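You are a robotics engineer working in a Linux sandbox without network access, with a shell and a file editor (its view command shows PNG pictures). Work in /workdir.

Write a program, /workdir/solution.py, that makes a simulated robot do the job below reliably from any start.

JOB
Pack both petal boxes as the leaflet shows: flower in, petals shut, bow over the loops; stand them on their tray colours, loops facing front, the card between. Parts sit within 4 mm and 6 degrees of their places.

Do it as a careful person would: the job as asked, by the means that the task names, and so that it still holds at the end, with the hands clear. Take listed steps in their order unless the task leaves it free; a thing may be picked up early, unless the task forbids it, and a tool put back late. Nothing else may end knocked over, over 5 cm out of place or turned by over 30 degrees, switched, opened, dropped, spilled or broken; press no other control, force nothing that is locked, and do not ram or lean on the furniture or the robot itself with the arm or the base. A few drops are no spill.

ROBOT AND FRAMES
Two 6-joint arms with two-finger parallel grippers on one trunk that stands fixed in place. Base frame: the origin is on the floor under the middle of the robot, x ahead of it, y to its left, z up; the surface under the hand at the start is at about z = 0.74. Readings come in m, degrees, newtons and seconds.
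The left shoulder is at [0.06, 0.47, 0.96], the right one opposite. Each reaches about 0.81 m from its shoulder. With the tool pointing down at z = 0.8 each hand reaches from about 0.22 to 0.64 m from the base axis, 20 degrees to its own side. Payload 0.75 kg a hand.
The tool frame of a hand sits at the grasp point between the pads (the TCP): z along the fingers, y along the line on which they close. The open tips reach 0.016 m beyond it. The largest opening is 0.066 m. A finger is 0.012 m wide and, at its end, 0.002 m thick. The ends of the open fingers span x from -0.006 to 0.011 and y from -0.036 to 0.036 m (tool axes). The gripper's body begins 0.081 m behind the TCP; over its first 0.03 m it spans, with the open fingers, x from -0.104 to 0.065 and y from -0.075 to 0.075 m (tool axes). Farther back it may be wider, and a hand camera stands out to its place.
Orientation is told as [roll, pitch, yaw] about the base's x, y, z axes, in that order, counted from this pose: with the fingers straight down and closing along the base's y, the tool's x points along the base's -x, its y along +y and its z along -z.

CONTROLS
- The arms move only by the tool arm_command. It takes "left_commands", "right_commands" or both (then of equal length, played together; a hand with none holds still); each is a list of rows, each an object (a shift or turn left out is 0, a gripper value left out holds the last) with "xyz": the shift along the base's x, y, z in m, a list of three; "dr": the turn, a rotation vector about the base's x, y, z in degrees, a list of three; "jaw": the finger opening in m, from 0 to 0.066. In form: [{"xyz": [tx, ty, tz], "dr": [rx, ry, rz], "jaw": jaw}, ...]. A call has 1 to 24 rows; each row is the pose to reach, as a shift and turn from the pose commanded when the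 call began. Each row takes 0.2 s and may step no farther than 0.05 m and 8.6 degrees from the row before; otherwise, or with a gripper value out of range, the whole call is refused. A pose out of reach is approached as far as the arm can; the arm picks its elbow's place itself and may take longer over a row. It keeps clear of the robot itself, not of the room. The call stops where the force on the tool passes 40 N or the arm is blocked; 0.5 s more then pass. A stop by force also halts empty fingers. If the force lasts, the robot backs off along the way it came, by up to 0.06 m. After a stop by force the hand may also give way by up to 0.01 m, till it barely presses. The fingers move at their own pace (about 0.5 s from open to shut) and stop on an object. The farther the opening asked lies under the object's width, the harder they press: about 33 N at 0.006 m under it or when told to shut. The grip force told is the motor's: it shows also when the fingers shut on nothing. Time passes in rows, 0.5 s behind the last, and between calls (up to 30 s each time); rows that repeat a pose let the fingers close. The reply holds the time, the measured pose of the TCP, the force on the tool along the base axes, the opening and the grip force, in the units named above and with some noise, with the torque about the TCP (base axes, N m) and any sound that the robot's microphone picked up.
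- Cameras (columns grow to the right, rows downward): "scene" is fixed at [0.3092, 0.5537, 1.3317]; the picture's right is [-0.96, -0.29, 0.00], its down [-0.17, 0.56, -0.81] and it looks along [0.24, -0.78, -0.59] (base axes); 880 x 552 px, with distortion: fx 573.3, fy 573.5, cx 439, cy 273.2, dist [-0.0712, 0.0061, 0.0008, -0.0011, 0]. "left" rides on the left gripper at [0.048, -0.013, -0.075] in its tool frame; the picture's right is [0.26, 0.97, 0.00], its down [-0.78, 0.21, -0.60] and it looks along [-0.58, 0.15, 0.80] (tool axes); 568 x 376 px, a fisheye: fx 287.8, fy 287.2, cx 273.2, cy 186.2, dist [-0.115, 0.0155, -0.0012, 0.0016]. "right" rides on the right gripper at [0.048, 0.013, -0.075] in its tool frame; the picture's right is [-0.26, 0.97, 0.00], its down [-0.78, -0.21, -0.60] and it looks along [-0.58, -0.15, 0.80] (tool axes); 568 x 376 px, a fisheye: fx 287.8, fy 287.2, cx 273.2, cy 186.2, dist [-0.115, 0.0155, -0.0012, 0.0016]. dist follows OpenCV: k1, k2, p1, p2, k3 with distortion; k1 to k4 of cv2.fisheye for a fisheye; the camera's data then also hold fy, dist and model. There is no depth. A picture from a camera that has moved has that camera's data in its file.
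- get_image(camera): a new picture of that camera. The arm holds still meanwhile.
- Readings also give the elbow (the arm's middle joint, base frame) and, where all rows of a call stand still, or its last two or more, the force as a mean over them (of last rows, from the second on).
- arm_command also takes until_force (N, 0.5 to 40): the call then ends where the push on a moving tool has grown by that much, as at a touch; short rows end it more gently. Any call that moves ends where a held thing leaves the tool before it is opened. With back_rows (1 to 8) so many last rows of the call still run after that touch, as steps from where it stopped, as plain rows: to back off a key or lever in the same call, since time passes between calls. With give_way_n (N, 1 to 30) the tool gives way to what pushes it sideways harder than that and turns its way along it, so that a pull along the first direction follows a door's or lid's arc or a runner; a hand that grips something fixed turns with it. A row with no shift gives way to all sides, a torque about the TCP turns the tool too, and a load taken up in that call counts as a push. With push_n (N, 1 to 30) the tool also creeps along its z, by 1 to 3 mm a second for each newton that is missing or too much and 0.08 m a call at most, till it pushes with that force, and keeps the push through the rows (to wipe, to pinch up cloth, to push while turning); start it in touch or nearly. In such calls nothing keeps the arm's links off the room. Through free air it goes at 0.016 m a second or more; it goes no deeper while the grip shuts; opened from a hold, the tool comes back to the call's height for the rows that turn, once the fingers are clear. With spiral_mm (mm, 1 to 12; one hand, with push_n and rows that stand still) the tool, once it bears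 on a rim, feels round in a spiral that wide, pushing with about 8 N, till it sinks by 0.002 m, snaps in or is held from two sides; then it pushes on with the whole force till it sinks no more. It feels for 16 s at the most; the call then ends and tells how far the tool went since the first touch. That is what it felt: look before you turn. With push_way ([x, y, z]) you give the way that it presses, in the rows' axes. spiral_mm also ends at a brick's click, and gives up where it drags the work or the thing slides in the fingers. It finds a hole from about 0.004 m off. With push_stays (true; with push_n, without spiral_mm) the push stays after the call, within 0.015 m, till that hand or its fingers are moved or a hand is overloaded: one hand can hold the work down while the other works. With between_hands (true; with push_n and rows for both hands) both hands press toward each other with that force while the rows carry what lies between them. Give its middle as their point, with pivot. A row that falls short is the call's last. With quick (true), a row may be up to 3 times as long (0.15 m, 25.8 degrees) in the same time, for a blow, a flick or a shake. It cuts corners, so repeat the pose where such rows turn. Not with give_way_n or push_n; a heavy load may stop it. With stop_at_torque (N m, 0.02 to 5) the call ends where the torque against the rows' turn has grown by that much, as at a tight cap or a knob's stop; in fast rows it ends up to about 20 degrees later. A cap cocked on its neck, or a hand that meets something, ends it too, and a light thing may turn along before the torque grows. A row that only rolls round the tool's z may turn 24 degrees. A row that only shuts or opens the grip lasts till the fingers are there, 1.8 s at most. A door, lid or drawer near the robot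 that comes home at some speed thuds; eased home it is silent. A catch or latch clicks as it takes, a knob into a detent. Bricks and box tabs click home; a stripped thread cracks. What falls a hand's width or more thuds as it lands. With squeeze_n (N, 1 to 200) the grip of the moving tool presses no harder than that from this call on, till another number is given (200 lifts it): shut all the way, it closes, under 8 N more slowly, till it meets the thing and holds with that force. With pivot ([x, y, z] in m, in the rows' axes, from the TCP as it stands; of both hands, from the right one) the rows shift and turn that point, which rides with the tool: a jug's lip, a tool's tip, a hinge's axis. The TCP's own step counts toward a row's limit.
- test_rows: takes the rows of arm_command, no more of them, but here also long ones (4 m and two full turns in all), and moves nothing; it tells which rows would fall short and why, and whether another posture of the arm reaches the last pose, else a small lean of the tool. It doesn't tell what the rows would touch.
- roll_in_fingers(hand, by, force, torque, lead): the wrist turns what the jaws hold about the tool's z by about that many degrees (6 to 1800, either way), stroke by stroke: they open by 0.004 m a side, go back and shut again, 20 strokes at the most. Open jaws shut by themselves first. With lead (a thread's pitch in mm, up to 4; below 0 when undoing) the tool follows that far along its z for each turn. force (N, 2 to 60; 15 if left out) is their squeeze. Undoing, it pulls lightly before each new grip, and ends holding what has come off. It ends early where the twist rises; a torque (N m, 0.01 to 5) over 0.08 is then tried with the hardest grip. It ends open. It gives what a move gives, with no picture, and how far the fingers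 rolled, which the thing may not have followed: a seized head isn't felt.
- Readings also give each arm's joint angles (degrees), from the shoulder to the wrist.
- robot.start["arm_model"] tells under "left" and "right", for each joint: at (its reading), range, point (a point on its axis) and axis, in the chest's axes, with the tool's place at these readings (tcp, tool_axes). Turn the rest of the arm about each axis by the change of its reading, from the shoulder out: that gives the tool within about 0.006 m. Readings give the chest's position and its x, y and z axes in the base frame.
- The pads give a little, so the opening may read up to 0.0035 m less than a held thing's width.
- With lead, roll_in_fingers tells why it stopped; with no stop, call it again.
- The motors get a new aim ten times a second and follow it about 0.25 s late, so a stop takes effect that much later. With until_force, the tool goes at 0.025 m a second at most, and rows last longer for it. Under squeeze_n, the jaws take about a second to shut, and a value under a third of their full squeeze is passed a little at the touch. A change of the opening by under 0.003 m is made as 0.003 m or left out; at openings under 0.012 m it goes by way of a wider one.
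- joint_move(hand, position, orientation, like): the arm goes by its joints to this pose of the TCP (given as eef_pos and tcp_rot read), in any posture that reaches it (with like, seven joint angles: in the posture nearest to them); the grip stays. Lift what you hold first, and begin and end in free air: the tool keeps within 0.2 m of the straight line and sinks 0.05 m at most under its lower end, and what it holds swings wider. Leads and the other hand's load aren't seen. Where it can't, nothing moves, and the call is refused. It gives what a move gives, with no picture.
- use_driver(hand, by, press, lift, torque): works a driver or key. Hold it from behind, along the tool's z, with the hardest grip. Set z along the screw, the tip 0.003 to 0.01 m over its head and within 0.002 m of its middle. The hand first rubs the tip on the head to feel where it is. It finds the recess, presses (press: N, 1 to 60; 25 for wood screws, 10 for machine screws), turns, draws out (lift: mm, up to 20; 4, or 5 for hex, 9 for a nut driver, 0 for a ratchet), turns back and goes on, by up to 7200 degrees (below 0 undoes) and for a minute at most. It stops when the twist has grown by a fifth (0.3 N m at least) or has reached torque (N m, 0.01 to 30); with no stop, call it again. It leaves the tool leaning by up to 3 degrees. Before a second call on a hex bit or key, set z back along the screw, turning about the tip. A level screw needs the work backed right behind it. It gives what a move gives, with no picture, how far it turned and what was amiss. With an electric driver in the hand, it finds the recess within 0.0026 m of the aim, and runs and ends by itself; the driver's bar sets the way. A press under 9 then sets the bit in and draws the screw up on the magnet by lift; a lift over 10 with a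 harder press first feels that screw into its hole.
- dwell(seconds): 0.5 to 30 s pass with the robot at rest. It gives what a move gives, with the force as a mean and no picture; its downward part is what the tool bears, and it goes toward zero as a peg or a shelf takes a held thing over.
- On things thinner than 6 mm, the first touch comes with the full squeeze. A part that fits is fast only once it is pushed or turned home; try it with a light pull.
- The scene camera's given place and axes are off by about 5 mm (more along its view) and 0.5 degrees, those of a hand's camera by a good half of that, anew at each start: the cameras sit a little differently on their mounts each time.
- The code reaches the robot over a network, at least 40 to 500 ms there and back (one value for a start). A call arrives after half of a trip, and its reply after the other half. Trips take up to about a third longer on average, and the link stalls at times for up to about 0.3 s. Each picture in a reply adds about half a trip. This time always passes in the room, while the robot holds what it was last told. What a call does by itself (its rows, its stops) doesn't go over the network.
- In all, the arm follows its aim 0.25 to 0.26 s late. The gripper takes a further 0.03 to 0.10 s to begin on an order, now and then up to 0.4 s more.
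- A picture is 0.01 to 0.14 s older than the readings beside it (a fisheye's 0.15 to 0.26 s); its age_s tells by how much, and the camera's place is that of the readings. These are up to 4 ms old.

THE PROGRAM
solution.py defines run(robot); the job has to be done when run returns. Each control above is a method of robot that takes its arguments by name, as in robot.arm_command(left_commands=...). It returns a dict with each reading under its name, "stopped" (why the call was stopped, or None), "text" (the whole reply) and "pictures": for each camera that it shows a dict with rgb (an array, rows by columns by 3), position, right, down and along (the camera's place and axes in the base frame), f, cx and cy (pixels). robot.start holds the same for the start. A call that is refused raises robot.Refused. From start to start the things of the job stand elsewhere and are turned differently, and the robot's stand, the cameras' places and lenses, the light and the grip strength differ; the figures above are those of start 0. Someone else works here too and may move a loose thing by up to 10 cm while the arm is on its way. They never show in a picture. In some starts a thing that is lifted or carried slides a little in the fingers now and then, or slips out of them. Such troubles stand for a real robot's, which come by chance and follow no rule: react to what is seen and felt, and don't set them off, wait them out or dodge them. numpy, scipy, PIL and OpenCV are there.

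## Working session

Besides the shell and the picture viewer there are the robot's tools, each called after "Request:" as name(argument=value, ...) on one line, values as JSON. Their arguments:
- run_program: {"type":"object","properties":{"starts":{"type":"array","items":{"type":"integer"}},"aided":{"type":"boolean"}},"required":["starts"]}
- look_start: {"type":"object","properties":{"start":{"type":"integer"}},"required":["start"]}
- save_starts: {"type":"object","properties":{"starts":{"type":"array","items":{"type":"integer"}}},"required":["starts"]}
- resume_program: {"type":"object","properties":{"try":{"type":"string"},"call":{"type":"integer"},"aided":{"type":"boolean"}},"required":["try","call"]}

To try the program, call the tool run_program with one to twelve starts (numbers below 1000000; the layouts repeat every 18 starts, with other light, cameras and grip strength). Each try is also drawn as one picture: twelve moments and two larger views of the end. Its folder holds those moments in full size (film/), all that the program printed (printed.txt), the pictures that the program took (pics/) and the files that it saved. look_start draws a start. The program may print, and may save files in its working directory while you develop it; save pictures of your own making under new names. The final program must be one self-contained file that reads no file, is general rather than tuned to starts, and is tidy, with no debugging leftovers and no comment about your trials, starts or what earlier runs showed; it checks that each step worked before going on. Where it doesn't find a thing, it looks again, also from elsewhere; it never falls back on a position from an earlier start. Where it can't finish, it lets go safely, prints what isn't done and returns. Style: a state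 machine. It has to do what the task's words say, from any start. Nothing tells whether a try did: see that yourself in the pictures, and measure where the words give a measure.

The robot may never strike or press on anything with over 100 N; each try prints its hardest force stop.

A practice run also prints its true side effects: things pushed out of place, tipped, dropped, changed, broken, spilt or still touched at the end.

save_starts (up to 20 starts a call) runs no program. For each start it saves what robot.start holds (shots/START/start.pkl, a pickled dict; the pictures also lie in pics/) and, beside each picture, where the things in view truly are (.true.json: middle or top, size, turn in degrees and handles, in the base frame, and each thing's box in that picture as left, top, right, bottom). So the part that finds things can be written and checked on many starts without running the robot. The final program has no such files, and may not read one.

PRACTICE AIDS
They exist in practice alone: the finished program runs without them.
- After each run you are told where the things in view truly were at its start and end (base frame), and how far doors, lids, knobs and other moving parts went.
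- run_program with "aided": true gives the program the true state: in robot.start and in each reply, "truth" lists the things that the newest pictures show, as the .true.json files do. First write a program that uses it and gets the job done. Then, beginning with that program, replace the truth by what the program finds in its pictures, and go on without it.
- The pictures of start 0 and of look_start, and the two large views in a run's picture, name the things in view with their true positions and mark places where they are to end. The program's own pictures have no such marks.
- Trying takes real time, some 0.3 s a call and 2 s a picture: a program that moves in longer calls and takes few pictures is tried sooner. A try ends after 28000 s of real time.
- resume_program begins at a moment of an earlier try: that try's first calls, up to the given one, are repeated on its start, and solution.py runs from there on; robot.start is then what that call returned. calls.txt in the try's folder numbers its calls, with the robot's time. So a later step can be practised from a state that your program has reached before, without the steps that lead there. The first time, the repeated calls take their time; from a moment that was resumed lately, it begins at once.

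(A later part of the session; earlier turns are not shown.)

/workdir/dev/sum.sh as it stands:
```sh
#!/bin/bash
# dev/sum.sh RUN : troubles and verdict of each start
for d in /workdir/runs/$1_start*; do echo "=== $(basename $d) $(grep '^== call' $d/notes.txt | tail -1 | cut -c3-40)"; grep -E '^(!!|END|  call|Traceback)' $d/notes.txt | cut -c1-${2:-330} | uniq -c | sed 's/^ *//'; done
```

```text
truly, at the start (base frame, m): wooden favour tray middle [0.481, -0.052, 0.749], turned -82.0 degrees; green favour box middle [0.44, 0.149, 0.74], turned 31.0 degrees; yellow wax rose middle [0.611, 0.179, 0.755], turned 26.0 degrees; ribbon bow middle [0.244, 0.182, 0.746], turned -108.0 degrees; pink favour box middle [0.288, -0.013, 0.74], turned -28.0 degrees; purple wax peony middle [0.301, -0.204, 0.75], turned 71.0 degrees; ribbon bow middle [0.357, -0.4, 0.746], turned -147.0 degrees; greeting card middle [0.521, -0.344, 0.773], turned -87.0 degrees; green box front loop petal middle [0.392, 0.12, 0.757], turned to 72.1 degrees (shut 0.0, open 70.0); pink box left petal middle [0.311, 0.032, 0.752], turned to 72.2 degrees (shut 0.0, open 70.0); green box left petal middle [0.414, 0.192, 0.752], turned to 72.2 degrees (shut 0.0, open 70.0); card holder middle [0.521, -0.344, 0.75], turned -87.0 degrees; pink box front loop petal middle [0.237, 0.013, 0.757], turned to 72.1 degrees (shut 0.0, open 70.0); green box right petal middle [0.467, 0.106, 0.752], turned to 72.2 degrees (shut 0.0, open 70.0); pink box back loop petal middle [0.338, -0.039, 0.757], turned to 72.1 degrees (shut 0.0, open 70.0); green box back loop petal middle [0.489, 0.179, 0.757], turned to 72.1 degrees (shut 0.0, open 70.0)
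truly, at the end (base frame, m): wooden favour tray middle [0.337, -0.005, 0.749], turned -90.0 degrees; green favour box middle [0.336, 0.085, 0.746], turned -176.0 degrees; yellow wax rose middle [0.336, 0.083, 0.762], turned -88.0 degrees; ribbon bow middle [0.337, 0.084, 0.81], turned -176.0 degrees; pink favour box middle [0.337, -0.095, 0.746], turned 176.0 degrees; ribbon bow middle [0.338, -0.095, 0.81], turned -4.0 degrees; greeting card middle [0.337, -0.005, 0.771], turned -89.0 degrees; green wax tablet middle [0.359, 0.575, 0.785], turned -90.0 degrees; brass finial middle [0.239, 0.58, 0.755], turned -90.0 degrees; pink wax tablet middle [0.439, 0.575, 0.785], turned -90.0 degrees; yellow wax tablet middle [0.359, 0.655, 0.785], turned -90.0 degrees; tablet holder middle [0.399, 0.615, 0.75], turned -90.0 degrees; blue wax tablet middle [0.439, 0.655, 0.785], turned -90.0 degrees; card holder middle [0.52, -0.344, 0.75], turned -88.0 degrees; pink box left petal middle [0.336, -0.122, 0.772], turned to 4.6 degrees (shut 0.0, open 70.0); green box right petal middle [0.335, 0.111, 0.772], turned to 5.4 degrees (shut 0.0, open 70.0)
truly, parts that move: green box front loop petal turns from 0 (shut) to 70 (open) degrees: 72.1 at the start, -0 to 72.1 on the way, -0 at the end; pink box left petal turns from 0 (shut) to 70 (open) degrees: 72.2 at the start, -0 to 75.2 on the way, 4.6 at the end; green box left petal turns from 0 (shut) to 70 (open) degrees: 72.2 at the start, -0 to 84 on the way, 4.9 at the end; pink box front loop petal turns from 0 (shut) to 70 (open) degrees: 72.1 at the start, -0 to 72.1 on the way, -0 at the end; green box right petal turns from 0 (shut) to 70 (open) degrees: 72.2 at the start, -0 to 72.7 on the way, 5.4 at the end;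 pink box back loop petal turns from 0 (shut) to 70 (open) degrees: 72.1 at the start, -0 to 72.1 on the way, -0 at the end; green box back loop petal turns from 0 (shut) to 70 (open) degrees: 72.1 at the start, -0 to 72.1 on the way, -0 at the end; pink box right petal turns from 0 (shut) to 70 (open) degrees: 72.2 at the start, -0 to 84 on the way, 5.2 at the end

start 303: the program ran to its end; ended at 809 s after 532 calls; force stops 0; side effects: none; picture: runs/089_start303/film.png
truly, at the start (base frame, m): wooden favour tray middle [0.594, -0.03, 0.749], turned -90.0 degrees; green favour box middle [0.326, -0.006, 0.74], turned -100.0 degrees; yellow wax rose middle [0.476, -0.049, 0.755], turned 175.0 degrees; ribbon bow middle [0.463, 0.188, 0.746], turned -11.0 degrees; pink favour box middle [0.463, -0.158, 0.74], turned -157.0 degrees; purple wax peony middle [0.443, -0.294, 0.75], turned -14.0 degrees; ribbon bow middle [0.352, -0.14, 0.746], turned -84.0 degrees; greeting card middle [0.584, -0.303, 0.773], turned -111.0 degrees; green box front loop petal middle [0.335, 0.05, 0.757], turned to 72.1 degrees (shut 0.0, open 70.0); green box left petal middle [0.376, -0.015, 0.752], turned to 72.2 degrees (shut 0.0, open 70.0); green box right petal middle [0.276, 0.002, 0.752], turned to 72.2 degrees (shut 0.0, open 70.0); pink box back loop petal middle [0.411, -0.18, 0.757], turned to 72.1 degrees (shut 0.0, open 70.0); green box back loop petal middle [0.316, -0.062, 0.757], turned to 72.1 degrees (shut 0.0, open 70.0); pink box left petal middle [0.482, -0.205, 0.752], turned to 72.2 degrees (shut 0.0, open 70.0); pink box right petal middle [0.444, -0.112, 0.752], turned to 72.2 degrees (shut 0.0, open 70.0); pink box front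 loop petal middle [0.515, -0.136, 0.757], turned to 72.1 degrees (shut 0.0, open 70.0)
truly, at the end (base frame, m): wooden favour tray middle [0.336, 0.003, 0.749], turned -90.0 degrees; green favour box middle [0.337, 0.093, 0.746], turned 4.0 degrees; yellow wax rose middle [0.337, 0.093, 0.762], turned 93.0 degrees; ribbon bow middle [0.338, 0.093, 0.81], turned -176.0 degrees; pink favour box middle [0.335, -0.087, 0.746], turned -5.0 degrees; purple wax peony middle [0.334, -0.087, 0.757], turned 40.0 degrees; ribbon bow middle [0.334, -0.086, 0.81], turned -4.0 degrees; greeting card middle [0.336, 0.003, 0.771], turned -89.0 degrees; brass finial middle [0.339, 0.58, 0.755], turned -90.0 degrees; green wax tablet middle [0.459, 0.575, 0.785], turned -90.0 degrees; yellow wax tablet middle [0.459, 0.655, 0.785], turned -90.0 degrees; pink wax tablet middle [0.539, 0.575, 0.785], turned -90.0 degrees; tablet holder middle [0.499, 0.615, 0.75], turned -90.0 degrees; blue wax tablet middle [0.539, 0.655, 0.785], turned -90.0 degrees; green box left petal middle [0.335, 0.12, 0.772], turned to 4.9 degrees (shut 0.0, open 70.0); pink box right petal middle [0.333, -0.113, 0.772], turned to 4.8 degrees (shut 0.0, open 70.0)
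truly, parts that move: green box front loop petal turns from 0 (shut) to 70 (open) degrees: 72.1 at the start, -0 to 72.1 on the way, -0 at the end; green box left petal turns from 0 (shut) to 70 (open) degrees: 72.2 at the start, -0 to 84 on the way, 4.9 at the end; green box right petal turns from 0 (shut) to 70 (open) degrees: 72.2 at the start, -0 to 84 on the way, 4.9 at the end; pink box back loop petal turns from 0 (shut) to 70 (open) degrees: 72.1 at the start, -0 to 72.1 on the way, -0 at the end; green box back loop petal turns from 0 (shut) to 70 (open) degrees: 72.1 at the start, -0 to 72.1 on the way, -0 at the end; pink box left petal turns from 0 (shut) to 70 (open) degrees: 72.2 at the start, -0 to 84 on the way, 4.8 at the end; pink box right petal turns from 0 (shut) to 70 (open) degrees: 72.2 at the start, -0 to 72.4 on the way, 4.8 at the end; pink box front loop petal turns from 0 (shut) to 70 (open) degrees: 72.1 at the start, -0 to 72.1 on the way, -0 at the end
BOW: the grip on the second bow is 0 mm wide

start 304: the program ran to its end; ended at 917 s after 464 calls; force stops 0; side effects: none; picture: runs/089_start304/film.png
truly, at the start (base frame, m): wooden favour tray middle [0.584, 0.024, 0.749], turned -82.0 degrees; green favour box middle [0.381, 0.165, 0.74], turned 133.0 degrees; yellow wax rose middle [0.514, 0.226, 0.755], turned 72.0 degrees; ribbon bow middle [0.434, -0.061, 0.746], turned 64.0 degrees; pink favour box middle [0.374, -0.146, 0.74], turned 173.0 degrees; purple wax peony middle [0.516, -0.251, 0.75], turned 112.0 degrees; ribbon bow middle [0.291, -0.192, 0.746], turned -21.0 degrees; greeting card middle [0.661, -0.297, 0.773], turned -116.0 degrees; pink box back loop petal middle [0.318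, -0.139, 0.757], turned to 72.1 degrees (shut 0.0, open 70.0); pink box right petal middle [0.38, -0.096, 0.752], turned to 72.2 degrees (shut 0.0, open 70.0); pink box left petal middle [0.367, -0.196, 0.752], turned to 72.2 degrees (shut 0.0, open 70.0); pink box front loop petal middle [0.43, -0.153, 0.757], turned to 72.1 degrees (shut 0.0, open 70.0); green box left petal middle [0.344, 0.131, 0.752], turned to 72.2 degrees (shut 0.0, open 70.0); green box back loop petal middle [0.343, 0.207, 0.757], turned to 72.1 degrees (shut 0.0, open 70.0); green box front loop petal middle [0.419, 0.123, 0.757], turned to 72.1 degrees (shut 0.0, open 70.0); green box right petal middle [0.418, 0.199, 0.752], turned to 72.2 degrees (shut 0.0, open 70.0)
truly, at the end (base frame, m): wooden favour tray middle [0.332, 0.0, 0.749], turned -89.0 degrees; green favour box middle [0.33, 0.09, 0.746], turned 5.0 degrees; ribbon bow middle [0.331, 0.09, 0.81], turned 5.0 degrees; pink favour box middle [0.334, -0.09, 0.746], turned -3.0 degrees; purple wax peony middle [0.333, -0.09, 0.757], turned -101.0 degrees; ribbon bow middle [0.333, -0.09, 0.81], turned -3.0 degrees; greeting card middle [0.332, 0.0, 0.771], turned -88.0 degrees; green wax tablet middle [0.409, 0.575, 0.785], turned -90.0 degrees; yellow wax tablet middle [0.409, 0.655, 0.785], turned -90.0 degrees; tablet holder middle [0.449, 0.615, 0.75], turned -90.0 degrees; green box left petal middle [0.327, 0.116, 0.772], turned to 5.1 degrees (shut 0.0, open 70.0); pink box right petal middle [0.333, -0.117, 0.772], turned to 5.2 degrees (shut 0.0, open 70.0); green box front loop petal middle [0.309, 0.088, 0.779], turned to -0.0 degrees (shut 0.0, open 70.0); green box back loop petal middle [0.351, 0.092, 0.779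], turned to -0.0 degrees (shut 0.0, open 70.0); pink box front loop petal middle [0.313, -0.089, 0.779], turned to -0.0 degrees (shut 0.0, open 70.0); pink box back loop petal middle [0.356, -0.091, 0.779], turned to -0.0 degrees (shut 0.0, open 70.0)
truly, parts that move: pink box back loop petal turns from 0 (shut) to 70 (open) degrees: 72.1 at the start, -0 to 72.1 on the way, -0 at the end; pink box right petal turns from 0 (shut) to 70 (open) degrees: 72.2 at the start, -0 to 73.2 on the way, 5.2 at the end; pink box left petal turns from 0 (shut) to 70 (open) degrees: 72.2 at the start, -0 to 84 on the way, 4.6 at the end; pink box front loop petal turns from 0 (shut) to 70 (open) degrees: 72.1 at the start, -0 to 72.1 on the way, -0 at the end; green box left petal turns from 0 (shut) to 70 (open) degrees: 72.2 at the start, -0 to 75.1 on the way, 5.1 at the end; green box back loop petal turns from 0 (shut) to 70 (open) degrees: 72.1 at the start, -0 to 72.5 on the way, -0 at the end; green box front loop petal turns from 0 (shut) to 70 (open) degrees: 72.1 at the start, -0 to 72.5 on the way, -0 at the end; green box right petal turns from 0 (shut) to 70 (open) degrees: 72.2 at the start, -0 to 84 on the way, 4.7 at the end
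CLEAR: the first bow cannot be carried to its goal

start 305: the program ran to its end; ended at 679 s after 447 calls; force stops 0; side effects: none; picture: runs/089_start305/film.png
truly, at the start (base frame, m): wooden favour tray middle [0.494, -0.04, 0.749], turned -93.0 degrees; green favour box middle [0.397, 0.31, 0.74], turned -55.0 degrees; yellow wax rose middle [0.435, 0.189, 0.755], turned 39.0 degrees; ribbon bow middle [0.388, 0.012, 0.746], turned -163.0 degrees; pink favour box middle [0.36, -0.087, 0.74], turned 119.0 degrees; purple wax peony middle [0.344, -0.256, 0.75], turned -165.0 degrees; ribbon bow middle [0.363, -0.183, 0.746], turned -111.0 degrees; greeting card middle [0.49, -0.323, 0.773], turned -98.0 degrees; green box back loop petal middle [0.43, 0.264, 0.757], turned to 72.1 degrees (shut 0.0, open 70.0); green box right petal middle [0.356, 0.281, 0.752], turned to 72.2 degrees (shut 0.0, open 70.0); pink box back loop petal middle [0.333, -0.037, 0.757], turned to 72.1 degrees (shut 0.0, open 70.0); green box left petal middle [0.438, 0.339, 0.752], turned to 72.2 degrees (shut 0.0, open 70.0); green box front loop petal middle [0.364, 0.357, 0.757], turned to 72.1 degrees (shut 0.0, open 70.0); pink box right petal middle [0.404, -0.063, 0.752], turned to 72.2 degrees (shut 0.0, open 70.0); pink box left petal middle [0.316, -0.111, 0.752], turned to 72.2 degrees (shut 0.0, open 70.0); pink box front loop petal middle [0.387, -0.137, 0.757], turned to 72.1 degrees (shut 0.0, open 70.0)
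truly, at the end (base frame, m): wooden favour tray middle [0.332, 0.002, 0.749], turned -89.0 degrees; green favour box middle [0.332, 0.092, 0.746], turned -175.0 degrees; ribbon bow middle [0.33, 0.092, 0.81], turned 4.0 degrees; pink favour box middle [0.333, -0.088, 0.746], turned 177.0 degrees; purple wax peony middle [0.333, -0.087, 0.757], turned -47.0 degrees; ribbon bow middle [0.332, -0.088, 0.81], turned -3.0 degrees; greeting card middle [0.332, 0.002, 0.771], turned -88.0 degrees; green wax tablet middle [0.359, 0.575, 0.785], turned -90.0 degrees; brass finial middle [0.239, 0.58, 0.755], turned -90.0 degrees; pink wax tablet middle [0.439, 0.575, 0.785], turned -90.0 degrees; tablet holder middle [0.399, 0.615, 0.75], turned -90.0 degrees; blue wax tablet middle [0.439, 0.655, 0.785], turned -90.0 degrees; card holder middle [0.487, -0.323, 0.75], turned -98.0 degrees; green box right petal middle [0.329, 0.119, 0.772], turned to 5.2 degrees (shut 0.0, open 70.0); pink box left petal middle [0.332, -0.115, 0.772], turned to 5.4 degrees (shut 0.0, open 70.0); green box back loop petal middle [0.31, 0.09, 0.779], turned to -0.0 degrees (shut 0.0, open 70.0)
truly, parts that move: green box back loop petal turns from 0 (shut) to 70 (open) degrees: 72.1 at the start, -0 to 72.1 on the way, -0 at the end; green box right petal turns from 0 (shut) to 70 (open) degrees: 72.2 at the start, -0 to 72.8 on the way, 5.2 at the end; pink box back loop petal turns from 0 (shut) to 70 (open) degrees: 72.1 at the start, -0 to 72.1 on the way, -0 at the end; green box left petal turns from 0 (shut) to 70 (open) degrees: 72.2 at the start, -0 to 84 on the way, 4.6 at the end; green box front loop petal turns from 0 (shut) to 70 (open) degrees: 72.1 at the start, -0 to 72.1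 on the way, -0 at the end; pink box right petal turns from 0 (shut) to 70 (open) degrees: 72.2 at the start, -0 to 84 on the way, 4.4 at the end; pink box left petal turns from 0 (shut) to 70 (open) degrees: 72.2 at the start, -0 to 84 on the way, 5.4 at the end; pink box front loop petal turns from 0 (shut) to 70 (open) degrees: 72.1 at the start, -0 to 72.1 on the way, -0 at the end
CLEAR: the second bow cannot be carried to its goal

start 306: the program ran to its end; ended at 831 s after 488 calls; force stops 0; side effects: none; picture: runs/089_start306/film.png
truly, at the start (base frame, m): wooden favour tray middle [0.557, -0.152, 0.749], turned -61.0 degrees; green favour box middle [0.342, 0.002, 0.74], turned -27.0 degrees; yellow wax rose middle [0.522, 0.126, 0.755], turned 118.0 degrees; ribbon bow middle [0.312, 0.101, 0.746], turned 142.0 degrees; pink favour box middle [0.367, -0.254, 0.74], turned -5.0 degrees; purple wax peony middle [0.341, -0.43, 0.75], turned 173.0 degrees; ribbon bow middle [0.454, -0.452, 0.746], turned 91.0 degrees; greeting card middle [0.631, -0.399, 0.773], turned -58.0 degrees; green box left petal middle [0.365, 0.047, 0.752], turned to 72.0 degrees (shut 0.0, open 70.0); green box front loop petal middle [0.292, 0.028, 0.757], turned to 72.0 degrees (shut 0.0, open 70.0); green box back loop petal middle [0.393, -0.024, 0.757], turned to 72.0 degrees (shut 0.0, open 70.0); green box right petal middle [0.319, -0.043, 0.752], turned to 72.0 degrees (shut 0.0, open 70.0); pink box right petal middle [0.363, -0.304, 0.752], turned to 72.0 degrees (shut 0.0, open 70.0); pink box back loop petal middle [0.424, -0.259, 0.757], turned to 72.0 degrees (shut 0.0, open 70.0); pink box front loop petal middle [0.311, -0.249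, 0.757], turned to 72.0 degrees (shut 0.0, open 70.0); pink box left petal middle [0.372, -0.204, 0.752], turned to 72.0 degrees (shut 0.0, open 70.0)
truly, at the end (base frame, m): wooden favour tray middle [0.332, 0.002, 0.749], turned -88.0 degrees; green favour box middle [0.328, 0.092, 0.746], turned -174.0 degrees; yellow wax rose middle [0.327, 0.092, 0.762], turned 64.0 degrees; ribbon bow middle [0.327, 0.092, 0.81], turned 6.0 degrees; pink favour box middle [0.335, -0.088, 0.746], turned 178.0 degrees; purple wax peony middle [0.333, -0.086, 0.757], turned -130.0 degrees; ribbon bow middle [0.334, -0.088, 0.81], turned 179.0 degrees; greeting card middle [0.332, 0.003, 0.771], turned -87.0 degrees; brass finial middle [0.289, 0.48, 0.755], turned -90.0 degrees; green wax tablet middle [0.409, 0.475, 0.785], turned -90.0 degrees; yellow wax tablet middle [0.409, 0.555, 0.785], turned -90.0 degrees; pink wax tablet middle [0.489, 0.475, 0.785], turned -90.0 degrees; tablet holder middle [0.449, 0.515, 0.75], turned -90.0 degrees; blue wax tablet middle [0.489, 0.555, 0.785], turned -90.0 degrees; green box right petal middle [0.325, 0.119, 0.772], turned to 4.7 degrees (shut 0.0, open 70.0); pink box left petal middle [0.334, -0.114, 0.772], turned to 4.8 degrees (shut 0.0, open 70.0)
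truly, parts that move: green box left petal turns from 0 (shut) to 70 (open) degrees: 72 at the start, -0 to 84 on the way, 5 at the end; green box front loop petal turns from 0 (shut) to 70 (open) degrees: 72 at the start, -0 to 72 on the way, -0 at the end; green box back loop petal turns from 0 (shut) to 70 (open) degrees: 72 at the start, -0 to 72 on the way, -0 at the end; green box right petal turns from 0 (shut) to 70 (open) degrees: 72 at the start, -0 to 72.9 on the way, 4.7 at the end; pink box right petal turns from 0 (shut) to 70 (open) degrees: 72 at the start, -0 to 84 on the way, 4.9 at the end; pink box back loop petal turns from 0 (shut) to 70 (open) degrees: 72 at the start, -0 to 74.4 on the way, -0 at the end; pink box front loop petal turns from 0 (shut) to 70 (open) degrees: 72 at the start, -0 to 72 on the way, -0 at the end; pink box left petal turns from 0 (shut) to 70 (open) degrees: 72 at the start, -0 to 74 on the way, 4.8 at the end
SURVEY: not found: card
FETCH_TRAY: the tray is not where it was slid

start 307: the program ran to its end; ended at 705 s after 428 calls; force stops 0; side effects: none; picture: runs/089_start307/film.png
truly, at the start (base frame, m): wooden favour tray middle [0.492, -0.032, 0.749], turned -88.0 degrees; green favour box middle [0.292, 0.112, 0.74], turned 114.0 degrees; yellow wax rose middle [0.465, 0.148, 0.755], turned 100.0 degrees; ribbon bow middle [0.297, 0.232, 0.746], turned -26.0 degrees; pink favour box middle [0.36, -0.079, 0.74], turned -93.0 degrees; purple wax peony middle [0.218, -0.264, 0.75], turned 77.0 degrees; ribbon bow middle [0.267, -0.403, 0.746], turned 141.0 degrees; greeting card middle [0.415, -0.261, 0.773], turned -78.0 degrees; pink box back loop petal middle [0.357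, -0.136, 0.757], turned to 72.1 degrees (shut 0.0, open 70.0); card holder middle [0.415, -0.261, 0.75], turned -78.0 degrees; pink box left petal middle [0.41, -0.082, 0.752], turned to 72.2 degrees (shut 0.0, open 70.0); pink box right petal middle [0.309, -0.076, 0.752], turned to 72.2 degrees (shut 0.0, open 70.0); pink box front loop petal middle [0.363, -0.022, 0.757], turned to 72.1 degrees (shut 0.0, open 70.0); green box front loop petal middle [0.315, 0.06, 0.757], turned to 72.1 degrees (shut 0.0, open 70.0); green box left petal middle [0.246, 0.091, 0.752], turned to 72.2 degrees (shut 0.0, open 70.0); green box back loop petal middle [0.269, 0.164, 0.757], turned to 72.1 degrees (shut 0.0, open 70.0)
truly, at the end (base frame, m): wooden favour tray middle [0.334, -0.002, 0.749], turned -90.0 degrees; green favour box middle [0.334, 0.088, 0.746], turned 4.0 degrees; yellow wax rose middle [0.335, 0.087, 0.762], turned 15.0 degrees; ribbon bow middle [0.335, 0.088, 0.81], turned -176.0 degrees; pink favour box middle [0.334, -0.092, 0.746], turned 176.0 degrees; purple wax peony middle [0.334, -0.093, 0.757], turned 72.0 degrees; ribbon bow middle [0.333, -0.092, 0.81], turned -4.0 degrees; greeting card middle [0.334, -0.003, 0.771], turned -89.0 degrees; green wax tablet middle [0.359, 0.575, 0.785], turned -90.0 degrees; pink wax tablet middle [0.439, 0.575, 0.785], turned -90.0 degrees; tablet holder middle [0.399, 0.615, 0.75], turned -90.0 degrees; card holder middle [0.413, -0.262, 0.75], turned -79.0 degrees; blue wax tablet middle [0.439, 0.655, 0.785], turned -90.0 degrees; pink box left petal middle [0.333, -0.119, 0.772], turned to 5.3 degrees (shut 0.0, open 70.0); green box left petal middle [0.332, 0.114, 0.772], turned to 4.9 degrees (shut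 0.0, open 70.0); pink box back loop petal middle [0.313, -0.091, 0.779], turned to -0.0 degrees (shut 0.0, open 70.0)
truly, parts that move: pink box back loop petal turns from 0 (shut) to 70 (open) degrees: 72.1 at the start, -0 to 72.1 on the way, -0 at the end; pink box left petal turns from 0 (shut) to 70 (open) degrees: 72.2 at the start, -0 to 73.2 on the way, 5.3 at the end; pink box right petal turns from 0 (shut) to 70 (open) degrees: 72.2 at the start, -0 to 84 on the way, 4.8 at the end; pink box front loop petal turns from 0 (shut) to 70 (open) degrees: 72.1 at the start, -0 to 72.1 on the way, -0 at the end; green box front loop petal turns from 0 (shut) to 70 (open) degrees: 72.1 at the start, -0 to 72.1 on the way, -0 at the end; green box left petal turns from 0 (shut) to 70 (open) degrees: 72.2 at the start, -0 to 73.6 on the way, 4.9 at the end; green box back loop petal turns from 0 (shut) to 70 (open) degrees: 72.1 at the start, -0 to 72.1 on the way, -0 at the end; green box right petal turns from 0 (shut) to 70 (open) degrees: 72.2 at the start, -0 to 84 on the way, 4.8 at the end

start 308: the program ran to its end; ended at 769 s after 424 calls; force stops 0; side effects: none; picture: runs/089_start308/film.png
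truly, at the start (base frame, m): wooden favour tray middle [0.494, -0.03, 0.749], turned -90.0 degrees; green favour box middle [0.343, 0.115, 0.74], turned 18.0 degrees; yellow wax rose middle [0.437, 0.32, 0.755], turned 142.0 degrees; ribbon bow middle [0.369, 0.027, 0.746], turned -159.0 degrees; pink favour box middle [0.303, -0.093, 0.74], turned 171.0 degrees; purple wax peony middle [0.377, -0.043, 0.75], turned 18.0 degrees; ribbon bow middle [0.287, -0.26, 0.746], turned -86.0 degrees; greeting card middle [0.477, -0.262, 0.773], turned -110.0 degrees; green box back loop petal middle [0.397, 0.132, 0.757], turned to 72.1 degrees (shut 0.0, open 70.0); green box left petal middle [0.327, 0.163, 0.752], turned to 72.2 degrees (shut 0.0, open 70.0); green box right petal middle [0.358, 0.067, 0.752], turned to 72.2 degrees (shut 0.0, open 70.0); pink box front loop petal middle [0.36, -0.102, 0.757], turned to 72.1 degrees (shut 0.0, open 70.0); green box front loop petal middle [0.288, 0.097, 0.757], turned to 72.1 degrees (shut 0.0, open 70.0); pink box left petal middle [0.296, -0.143, 0.752], turned to 72.2 degrees (shut 0.0, open 70.0); card holder middle [0.477, -0.262, 0.75], turned -110.0 degrees; pink box right petal middle [0.311, -0.043, 0.752], turned to 72.2 degrees (shut 0.0, open 70.0)
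truly, at the end (base frame, m): wooden favour tray middle [0.335, -0.003, 0.749], turned -90.0 degrees; green favour box middle [0.336, 0.087, 0.746], turned -176.0 degrees; yellow wax rose middle [0.337, 0.087, 0.762], turned 88.0 degrees; ribbon bow middle [0.337, 0.088, 0.81], turned 4.0 degrees; pink favour box middle [0.335, -0.093, 0.746], turned -4.0 degrees; purple wax peony middle [0.335, -0.092, 0.757], turned 71.0 degrees; ribbon bow middle [0.334, -0.092, 0.81], turned -4.0 degrees; greeting card middle [0.335, -0.002, 0.771], turned -89.0 degrees; green wax tablet middle [0.359, 0.575, 0.785], turned -90.0 degrees; pink wax tablet middle [0.439, 0.575, 0.785], turned -90.0 degrees; tablet holder middle [0.399, 0.615, 0.75], turned -90.0 degrees; blue wax tablet middle [0.439, 0.655, 0.785], turned -90.0 degrees; card holder middle [0.477, -0.262, 0.75], turned -111.0 degrees; pink box right petal middle [0.333, -0.119, 0.772], turned to 4.9 degrees (shut 0.0, open 70.0); green box right petal middle [0.334, 0.114, 0.772], turned to 4.9 degrees (shut 0.0, open 70.0); pink box front loop petal middle [0.313, -0.091, 0.779], turned to -0.0 degrees (shut 0.0, open 70.0)
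truly, parts that move: green box back loop petal turns from 0 (shut) to 70 (open) degrees: 72.1 at the start, -0 to 72.1 on the way, -0 at the end; green box left petal turns from 0 (shut) to 70 (open) degrees: 72.2 at the start, -0 to 84 on the way, 4.8 at the end; green box right petal turns from 0 (shut) to 70 (open) degrees: 72.2 at the start, -0 to 72.4 on the way, 4.9 at the end; pink box front loop petal turns from 0 (shut) to 70 (open) degrees: 72.1 at the start, -0 to 72.1 on the way, -0 at the end; green box front loop petal turns from 0 (shut) to 70 (open) degrees: 72.1 at the start, -0 to 72.1 on the way, -0 at the end; pink box left petal turns from 0 (shut) to 70 (open) degrees: 72.2 at the start, -0 to 84 on the way, 4.8 at the end; pink box right petal turns from 0 (shut) to 70 (open) degrees: 72.2 at the start, -0 to 73.9 on the way, 4.9 at the end; pink box back loop petal turns from 0 (shut) to 70 (open) degrees: 72.1 at the start, -0 to 72.1 on the way, -0 at the end

start 309: the program ran to its end; ended at 734 s after 453 calls; force stops 0; side effects: none; picture: runs/089_start309/film.png
truly, at the start (base frame, m): wooden favour tray middle [0.494, -0.023, 0.749], turned -95.0 degrees; green favour box middle [0.306, 0.024, 0.74], turned -69.0 degrees; yellow wax rose middle [0.447, 0.285, 0.755], turned -87.0 degrees; ribbon bow middle [0.355, 0.15, 0.746], turned -103.0 degrees; pink favour box middle [0.377, -0.151, 0.74], turned -25.0 degrees; purple wax peony middle [0.427, -0.308, 0.75], turned -86.0 degrees; ribbon bow middle [0.291, -0.333, 0.746], turned 29.0 degrees; greeting card middle [0.512, -0.321, 0.773], turned -96.0 degrees; pink box right petal middle [0.355, -0.197, 0.752], turned to 72.2 degrees (shut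 0.0, open 70.0); green box front loop petal middle [0.285, 0.077, 0.757], turned to 72.1 degrees (shut 0.0, open 70.0); pink box back loop petal middle [0.428, -0.175, 0.757], turned to 72.1 degrees (shut 0.0, open 70.0); pink box front loop petal middle [0.325, -0.127, 0.757], turned to 72.1 degrees (shut 0.0, open 70.0); green box right petal middle [0.259, 0.006, 0.752], turned to 72.2 degrees (shut 0.0, open 70.0); green box left petal middle [0.353, 0.042, 0.752], turned to 72.2 degrees (shut 0.0, open 70.0); green box back loop petal middle [0.326, -0.029, 0.757], turned to 72.1 degrees (shut 0.0, open 70.0); pink box left petal middle [0.398, -0.106, 0.752], turned to 72.2 degrees (shut 0.0, open 70.0)
truly, at the end (base frame, m): wooden favour tray middle [0.334, -0.002, 0.749], turned -90.0 degrees; green favour box middle [0.334, 0.087, 0.746], turned -176.0 degrees; yellow wax rose middle [0.335, 0.088, 0.762], turned -142.0 degrees; ribbon bow middle [0.333, 0.087, 0.81], turned -176.0 degrees; pink favour box middle [0.333, -0.092, 0.746], turned 176.0 degrees; ribbon bow middle [0.332, -0.092, 0.81], turned 176.0 degrees; greeting card middle [0.334, -0.003, 0.771], turned -89.0 degrees; green wax tablet middle [0.359, 0.575, 0.785], turned -90.0 degrees; brass finial middle [0.239, 0.58, 0.755], turned -90.0 degrees; pink wax tablet middle [0.439, 0.575, 0.785], turned -90.0 degrees; tablet holder middle [0.399, 0.615, 0.75], turned -90.0 degrees; blue wax tablet middle [0.439, 0.655, 0.785], turned -90.0 degrees; card holder middle [0.512, -0.321, 0.75], turned -97.0 degrees; pink box left petal middle [0.331, -0.119, 0.772], turned to 5.2 degrees (shut 0.0, open 70.0); green box right petal middle [0.333, 0.114, 0.772], turned to 5.2 degrees (shut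 0.0, open 70.0); pink box back loop petal middle [0.312, -0.091, 0.779], turned to -0.0 degrees (shut 0.0, open 70.0)
truly, parts that move: pink box right petal turns from 0 (shut) to 70 (open) degrees: 72.2 at the start, -0 to 84 on the way, 4.6 at the end; green box front loop petal turns from 0 (shut) to 70 (open) degrees: 72.1 at the start, -0 to 72.1 on the way, -0 at the end; pink box back loop petal turns from 0 (shut) to 70 (open) degrees: 72.1 at the start, -0 to 72.1 on the way, -0 at the end; pink box front loop petal turns from 0 (shut) to 70 (open) degrees: 72.1 at the start, -0 to 72.1 on the way, -0 at the end; green box right petal turns from 0 (shut) to 70 (open) degrees: 72.2 at the start, -0 to 72.8 on the way, 5.2 at the end; green box left petal turns from 0 (shut) to 70 (open) degrees: 72.2 at the start, -0 to 84 on the way, 4.6 at the end; green box back loop petal turns from 0 (shut) to 70 (open) degrees: 72.1 at the start, -0 to 72.1 on the way, -0 at the end; pink box left petal turns from 0 (shut) to 70 (open) degrees: 72.2 at the start, -0 to 73.2 on the way, 5.2 at the end
BOW: the grip on the second bow is 0 mm wide

start 310: the program ran to its end; ended at 771 s after 446 calls; force stops 0; side effects: none; picture: runs/089_start310/film.png
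truly, at the start (base frame, m): wooden favour tray middle [0.52, -0.048, 0.749], turned -96.0 degrees; green favour box middle [0.335, 0.046, 0.74], turned -70.0 degrees; yellow wax rose middle [0.365, 0.196, 0.755], turned 17.0 degrees; ribbon bow middle [0.503, 0.259, 0.746], turned -86.0 degrees; pink favour box middle [0.408, -0.22, 0.74], turned -58.0 degrees; purple wax peony middle [0.326, -0.136, 0.75], turned 133.0 degrees; ribbon bow middle [0.411, -0.083, 0.746], turned -37.0 degrees; greeting card middle [0.541, -0.324, 0.773], turned -104.0 degrees; green box front loop petal middle [0.315, 0.099, 0.757], turned to 72.1 degrees (shut 0.0, open 70.0); green box left petal middle [0.382, 0.063, 0.752], turned to 72.2 degrees (shut 0.0, open 70.0); pink box back loop petal middle [0.439, -0.268, 0.757], turned to 72.1 degrees (shut 0.0, open 70.0); green box right petal middle [0.287, 0.028, 0.752], turned to 72.2 degrees (shut 0.0, open 70.0); green box back loop petal middle [0.354, -0.008, 0.757], turned to 72.1 degrees (shut 0.0, open 70.0); pink box right petal middle [0.366, -0.247, 0.752], turned to 72.2 degrees (shut 0.0, open 70.0); pink box left petal middle [0.451, -0.193, 0.752], turned to 72.2 degrees (shut 0.0, open 70.0); pink box front loop petal middle [0.378, -0.172, 0.757], turned to 72.1 degrees (shut 0.0, open 70.0)
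truly, at the end (base frame, m): wooden favour tray middle [0.329, 0.001, 0.749], turned -89.0 degrees; green favour box middle [0.328, 0.091, 0.746], turned -175.0 degrees; yellow wax rose middle [0.329, 0.089, 0.762], turned -38.0 degrees; ribbon bow middle [0.329, 0.091, 0.81], turned -175.0 degrees; pink favour box middle [0.331, -0.089, 0.746], turned 177.0 degrees; purple wax peony middle [0.331, -0.088, 0.757], turned -171.0 degrees; ribbon bow middle [0.33, -0.088, 0.81], turned 177.0 degrees; greeting card middle [0.329, 0.002, 0.771], turned -88.0 degrees; brass finial middle [0.289, 0.53, 0.755], turned -90.0 degrees; green wax tablet middle [0.409, 0.525, 0.785], turned -90.0 degrees; yellow wax tablet middle [0.409, 0.605, 0.785], turned -90.0 degrees; pink wax tablet middle [0.489, 0.525, 0.785], turned -90.0 degrees; tablet holder middle [0.449, 0.565, 0.75], turned -90.0 degrees; blue wax tablet middle [0.489, 0.605, 0.785], turned -90.0 degrees; card holder middle [0.541, -0.324, 0.75], turned -104.0 degrees; pink box left petal middle [0.329, -0.115, 0.772], turned to 4.8 degrees (shut 0.0, open 70.0)
truly, parts that move: green box front loop petal turns from 0 (shut) to 70 (open) degrees: 72.1 at the start, -0 to 72.1 on the way, -0 at the end; green box left petal turns from 0 (shut) to 70 (open) degrees: 72.2 at the start, -0 to 84 on the way, 4.8 at the end; pink box back loop petal turns from 0 (shut) to 70 (open) degrees: 72.1 at the start, -0 to 72.1 on the way, -0 at the end; green box right petal turns from 0 (shut) to 70 (open) degrees: 72.2 at the start, -0 to 73.3 on the way, 4.9 at the end; green box back loop petal turns from 0 (shut) to 70 (open) degrees: 72.1 at the start, -0 to 72.1 on the way, -0 at the end; pink box right petal turns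 from 0 (shut) to 70 (open) degrees: 72.2 at the start, -0 to 84 on the way, 5.1 at the end; pink box left petal turns from 0 (shut) to 70 (open) degrees: 72.2 at the start, -0 to 73.2 on the way, 4.8 at the end; pink box front loop petal turns from 0 (shut) to 70 (open) degrees: 72.1 at the start, -0 to 72.1 on the way, -0 at the end
```

```bash
cd /workdir; dev/sum.sh 089 300; for s in 299 303 309; do echo "--- $s"; grep -B6 "grip on the second bow" runs/089_start$s/notes.txt | cut -c1-200; done; echo; grep -B8 -A6 "not where it was slid" runs/089_start306/notes.txt | cut -c1-200
```

```text
=== 089_start299  call 511 t 822 real 1122 FINISH  -> E
1 !! BOW: the grip on the second bow is 0 mm wide
1 END tray [0.342, -0.003] 90 | g [0, 0] z6 yaw -4 tilt 0 [-0.0, 4.6, -0.0, 5.4] fl [1, -1] z16 t0 bow [0, 0] z64 y0 t3 | p [0, -1] z6 yaw 4 tilt 0 [-0.0, 5.1, -0.0, 4.7] fl [-1, -1] z11 t0 bow [0, 0] z64 y-1 t1 | card [1, 0] z31 y1 t0
=== 089_start300  call 465 t 874 real 1194 FINISH  -> E
1 !! SURVEY: not found: card
1 END tray [0.336, -0.004] -91 | g [0, -1] z6 yaw 4 tilt 0 [-0.0, 4.8, -0.0, 4.8] fl [1, 0] z16 t0 bow [0, 1] z64 y0 t4 | p [0, 0] z6 yaw -4 tilt 0 [-0.0, 4.9, -0.0, 4.8] fl [0, 0] z11 t0 bow [0, 1] z64 y0 t4 | card [-1, 0] z31 y1 t0
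=== 089_start301  call 392 t 735 real 996 FINISH  -> EN
1 END tray [0.334, -0.01] -90 | g [0, 0] z6 yaw 4 tilt 0 [-0.0, 4.7, -0.0, 5.1] fl [-1, 0] z16 t0 bow [0, -1] z64 y0 t3 | p [0, 0] z6 yaw -4 tilt 0 [-0.0, 4.8, -0.0, 5.0] fl [0, 0] z11 t0 bow [0, 1] z64 y0 t4 | card [0, 0] z31 y1 t0
=== 089_start302  call 415 t 830 real 1086 FINISH  -> E
1 END tray [0.337, -0.005] -90 | g [0, -1] z6 yaw 4 tilt 0 [-0.0, 4.9, -0.0, 5.4] fl [2, 0] z16 t0 bow [1, 1] z64 y0 t3 | p [0, 0] z6 yaw -4 tilt 0 [-0.0, 4.6, -0.0, 5.2] fl [0, 0] z11 t0 bow [0, 1] z64 y0 t4 | card [0, 0] z31 y1 t0
=== 089_start303  call 531 t 808 real 1141 FINISH  -> E
1 !! BOW: the grip on the second bow is 0 mm wide
1 END tray [0.336, 0.003] -90 | g [0, 1] z6 yaw 4 tilt 0 [-0.0, 4.9, -0.0, 4.9] fl [0, 0] z16 t0 bow [0, 1] z64 y0 t4 | p [0, -1] z6 yaw -5 tilt 0 [-0.0, 4.8, -0.0, 4.8] fl [0, -1] z11 t0 bow [-1, -1] z64 y1 t3 | card [0, 0] z31 y1 t0
=== 089_start304  call 463 t 916 real 1217 FINISH  -> E
1 !! CLEAR: the first bow cannot be carried to its goal
1 END tray [0.332, 0.0] -89 | g [0, 0] z6 yaw 4 tilt 0 [-0.0, 5.1, -0.0, 4.7] fl [0, 0] z16 t0 bow [0, 1] z64 y0 t3 | p [0, 0] z6 yaw -4 tilt 0 [-0.0, 4.6, -0.0, 5.2] fl [0, -1] z11 t0 bow [0, -1] z64 y0 t4 | card [0, 0] z31 y1 t0
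=== 089_start305  call 446 t 679 real 989 FINISH  -> EN
1 !! CLEAR: the second bow cannot be carried to its goal
1 END tray [0.332, 0.002] -89 | g [0, 2] z6 yaw 4 tilt 0 [-0.0, 4.6, -0.0, 5.2] fl [0, 1] z16 t0 bow [0, -2] z64 y-1 t4 | p [0, -1] z6 yaw -4 tilt 0 [-0.0, 5.4, -0.0, 4.4] fl [-1, 0] z11 t0 bow [0, -1] z64 y0 t4 | card [0, 0] z31 y1 t0
=== 089_start306  call 487 t 830 real 1102 FINISH  -> E
1 !! SURVEY: not found: card
1 !! FETCH_TRAY: the tray is not where it was slid
1 END tray [0.332, 0.002] -88 | g [0, -1] z6 yaw 4 tilt 0 [-0.0, 5.0, -0.0, 4.7] fl [0, -1] z16 t0 bow [0, -1] z64 y0 t3 | p [0, 0] z6 yaw -4 tilt 0 [-0.0, 4.8, -0.0, 4.9] fl [-2, -2] z11 t0 bow [0, -1] z64 y1 t4 | card [-1, 0] z31 y1 t0
=== 089_start307  call 427 t 705 real 958 FINISH  -> EN
1 END tray [0.334, -0.002] -90 | g [0, 0] z6 yaw 4 tilt 0 [-0.0, 4.9, -0.0, 4.8] fl [1, 1] z16 t0 bow [0, 1] z64 y0 t4 | p [0, 0] z6 yaw -4 tilt 0 [-0.0, 5.3, -0.0, 4.8] fl [1, 0] z11 t0 bow [0, -1] z64 y0 t4 | card [1, 0] z31 y1 t0
=== 089_start308  call 423 t 769 real 1011 FINISH  -> E
1 END tray [0.335, -0.003] -90 | g [0, 1] z6 yaw 4 tilt 0 [-0.0, 4.8, -0.0, 4.9] fl [0, 1] z16 t0 bow [-1, 1] z64 y0 t4 | p [0, 0] z6 yaw -4 tilt 0 [-0.0, 4.8, -0.0, 4.9] fl [-1, 0] z11 t0 bow [-1, -1] z64 y0 t3 | card [-1, 0] z31 y1 t0
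=== 089_start309  call 452 t 734 real 1026 FINISH  -> E
1 !! BOW: the grip on the second bow is 0 mm wide
1 END tray [0.334, -0.002] -90 | g [1, 0] z6 yaw 4 tilt 0 [-0.0, 4.6, -0.0, 5.2] fl [-1, 1] z16 t0 bow [0, -1] z64 y0 t4 | p [0, -1] z6 yaw -4 tilt 0 [-0.0, 5.2, -0.0, 4.6] fl [1, 1] z11 t0 bow [0, -1] z64 y0 t3 | card [1, 0] z31 y1 t0
=== 089_start310  call 445 t 771 real 1050 FINISH  -> E
1 END tray [0.329, 0.001] -89 | g [0, 1] z6 yaw 4 tilt 0 [-0.0, 4.8, -0.0, 4.9] fl [2, 1] z16 t0 bow [0, 1] z64 y0 t4 | p [0, 0] z6 yaw -4 tilt 0 [-0.0, 4.8, -0.0, 5.1] fl [-1, 0] z11 t0 bow [-1, -1] z64 y0 t4 | card [-1, 0] z31 y1 t0
--- 299
  c283 l pink box: fit 96 sight 96 sur 0 [336.2  86.5 750.2 -90.5   0.    0.1  13.5   9.4  23.1  33.6] true [341  85 750] yaw 90.0 tilt 0.0 [23.1, 33.2, 12.5, 8.6]
  c286 r green box: fit 94 sight 100 sur 1 [332.2 -94.  749.1  89.3  -0.4  -0.3  13.9  16.3  20.1  26.7] true [338 -94 749] yaw -90.0 tilt 0.0 [19.7, 25.8, 13.6, 15.9]
  G c297 t490 g [5.2 5.8] true [0.7, 5.4, 1.1, 5.9] yaw -94.0 85.4 tray [0.339, -0.005] 90.0 hand [332.4 -97.9 784.5] card 0 fl [ 1. -1.]
  G c299 t491 p [5.5 5.1] true [0.4, 5.4, 0.7, 5.2] yaw 93.0 -86.4 tray [0.339, -0.005] 90.0 hand [334.9  90.5 783.9] card 0 fl [1. 1.]
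== call 300 t 493 real 656 SHUT  -> BOW
  c305 r second bow: fit 96 sight 95 sur 0 [ 379.3 -342.7  739.9   57.3    0.     0. ] true [ 385 -342  746] yaw -123.0 tilt 0.0 
!! BOW: the grip on the second bow is 0 mm wide
--- 303
  c276 l green box: fit 88 sight 60 sur 0 [336.3  90.3 746.  -87.5  -0.    0.    0.    6.9   0.1   5.3] true [337  91 746] yaw 92.0 tilt 0.0 [1.1, 5.4, 1.0, 6.3]
  c276 l first bow: fit 97 sight 80 sur 1 [ -4.6   0.3 -16.4  -0.8  -0.6  -1.4] true [336  60 853] yaw -88.0 tilt 0.0 
  c288 l green box: fit 75 sight 54 sur 0 [336.3  90.3 746.  -87.7  -0.    0.    0.1   7.    0.1   5.2] true [337  92 746] yaw 91.0 tilt 0.0 [-0.0, 5.6, -0.0, 8.8]
  c288 l first bow: fit 87 sight 100 sur 0 [336.3  89.5 803.9 -88.5  -0.1   0.3] true [337  92 810] yaw -88.0 tilt 1.0 
== call 288 t 466 real 637 BOW green -> BOW
  c292 r second bow: fit 93 sight 94 sur 0 [ 300.7 -427.4  739.9  -83.9    0.     0. ] true [ 297 -427  746] yaw -85.0 tilt 0.0 
!! BOW: the grip on the second bow is 0 mm wide
--- 309
  c207 r pink box: fit 94 sight 99 sur 0 [331.6 -91.8 750.1  89.1  -0.8  -0.1  13.7  26.2  24.4  15.6] true [332 -91 750] yaw 89.0 tilt 2.0 [13.1, 25.5, 24.4, 14.5]
  c210 l green box: fit 95 sight 95 sur 0 [335.3  88.7 749.8 -90.6  -0.1   0.   10.6  11.3  27.1  33.8] true [335  87 750] yaw -91.0 tilt 0.0 [9.2, 10.8, 26.9, 33.2]
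  G c223 t376 g [6.3 5.2] true [0.8, 6.1, 1.3, 5.4] yaw -87.0 -86.8 tray [0.334, -0.001] -91.0 hand [334.7  93.8 783.8] card 0 fl [-1.  1.]
  G c225 t377 p [4.6 6.1] true [0.5, 4.9, 0.8, 5.9] yaw 85.0 84.4 tray [0.334, -0.001] -91.0 hand [331.9 -95.2 784.4] card 0 fl [-1. -1.]
== call 226 t 380 real 540 SHUT  -> BOW
  c231 l second bow: fit 95 sight 100 sur 0 [425.2 374.2 740.   77.   -0.    0. ] true [424 373 746] yaw -102.0 tilt 0.0 
!! BOW: the grip on the second bow is 0 mm wide

  c67 l green box: fit 100 sight 69 sur 2 [300.2 300.8 740.  -44.8   0.    0.   72.7  68.2  72.2  72. ] true [301 302 740] yaw -44.0 tilt 0.0 [71.7, 67.4, 71.7, 72.4]
  c71 r pink box: fit 100 sight 69 sur 1 [ 364.1 -256.5  740.4   -5.7    0.    -0.    71.8   71.1   72.1   72.5] true [ 367 -254  740] yaw -5.0 tilt 0.0 [72.0, 72.0, 72.0, 72.0]
  c82 r pink box: fit 100 sight 70 sur 1 [ 299.7 -299.4  740.    -0.6   -0.    -0.    72.1   72.2   72.1   69.8] true [ 304 -296  740] yaw 0.0 tilt 0.0 [71.5, 72.5, 71.7, 69.1]
  c86 l second bow: fit 95 sight 100 sur 1 [310.8 101.2 740.1 -39.1  -0.    0. ] true [312 101 746] yaw 142.0 tilt 0.0 
  c97 l second bow: fit 95 sight 100 sur 0 [427.1 300.3 740.  -37.4  -0.   -0. ] true [426 302 746] yaw 144.0 tilt 0.0 
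== call 97 t 190 real 272 CLEAR  -> FETCH_TRAY
  c102 r tray: fit 98 sight 100 sur 1 [ 554.8 -155.1  740.2  -61.5   -0.1   -0.2] true [ 557 -152  749] yaw -61.0 tilt 0.0 
  c112 r tray: fit 0 sight 100 sur 0 [334.2  -2.3 740.  -89.5   0.    0. ] true [257 -53 749] yaw -80.0 tilt 0.0 
!! FETCH_TRAY: the tray is not where it was slid
== call 112 t 218 real 302 FETCH_TRAY  -> RECOVER
== call 120 t 230 real 313 RECOVER  -> SURVEY
== call 124 t 236 real 321 SURVEY  -> CLEAR
== call 124 t 236 real 321 CLEAR  -> FETCH_TRAY
  c129 r tray: fit 89 sight 93 sur 0 [255.5 -53.5 740.1 -80.8  -0.   -0. ] true [257 -53 749] yaw -80.0 tilt 0.0 
  c138 r tray: fit 100 sight 94 sur 0 [327.9   1.5 740.  -89.3   0.   -0. ] true [330   3 749] yaw -89.0 tilt 0.0 
```

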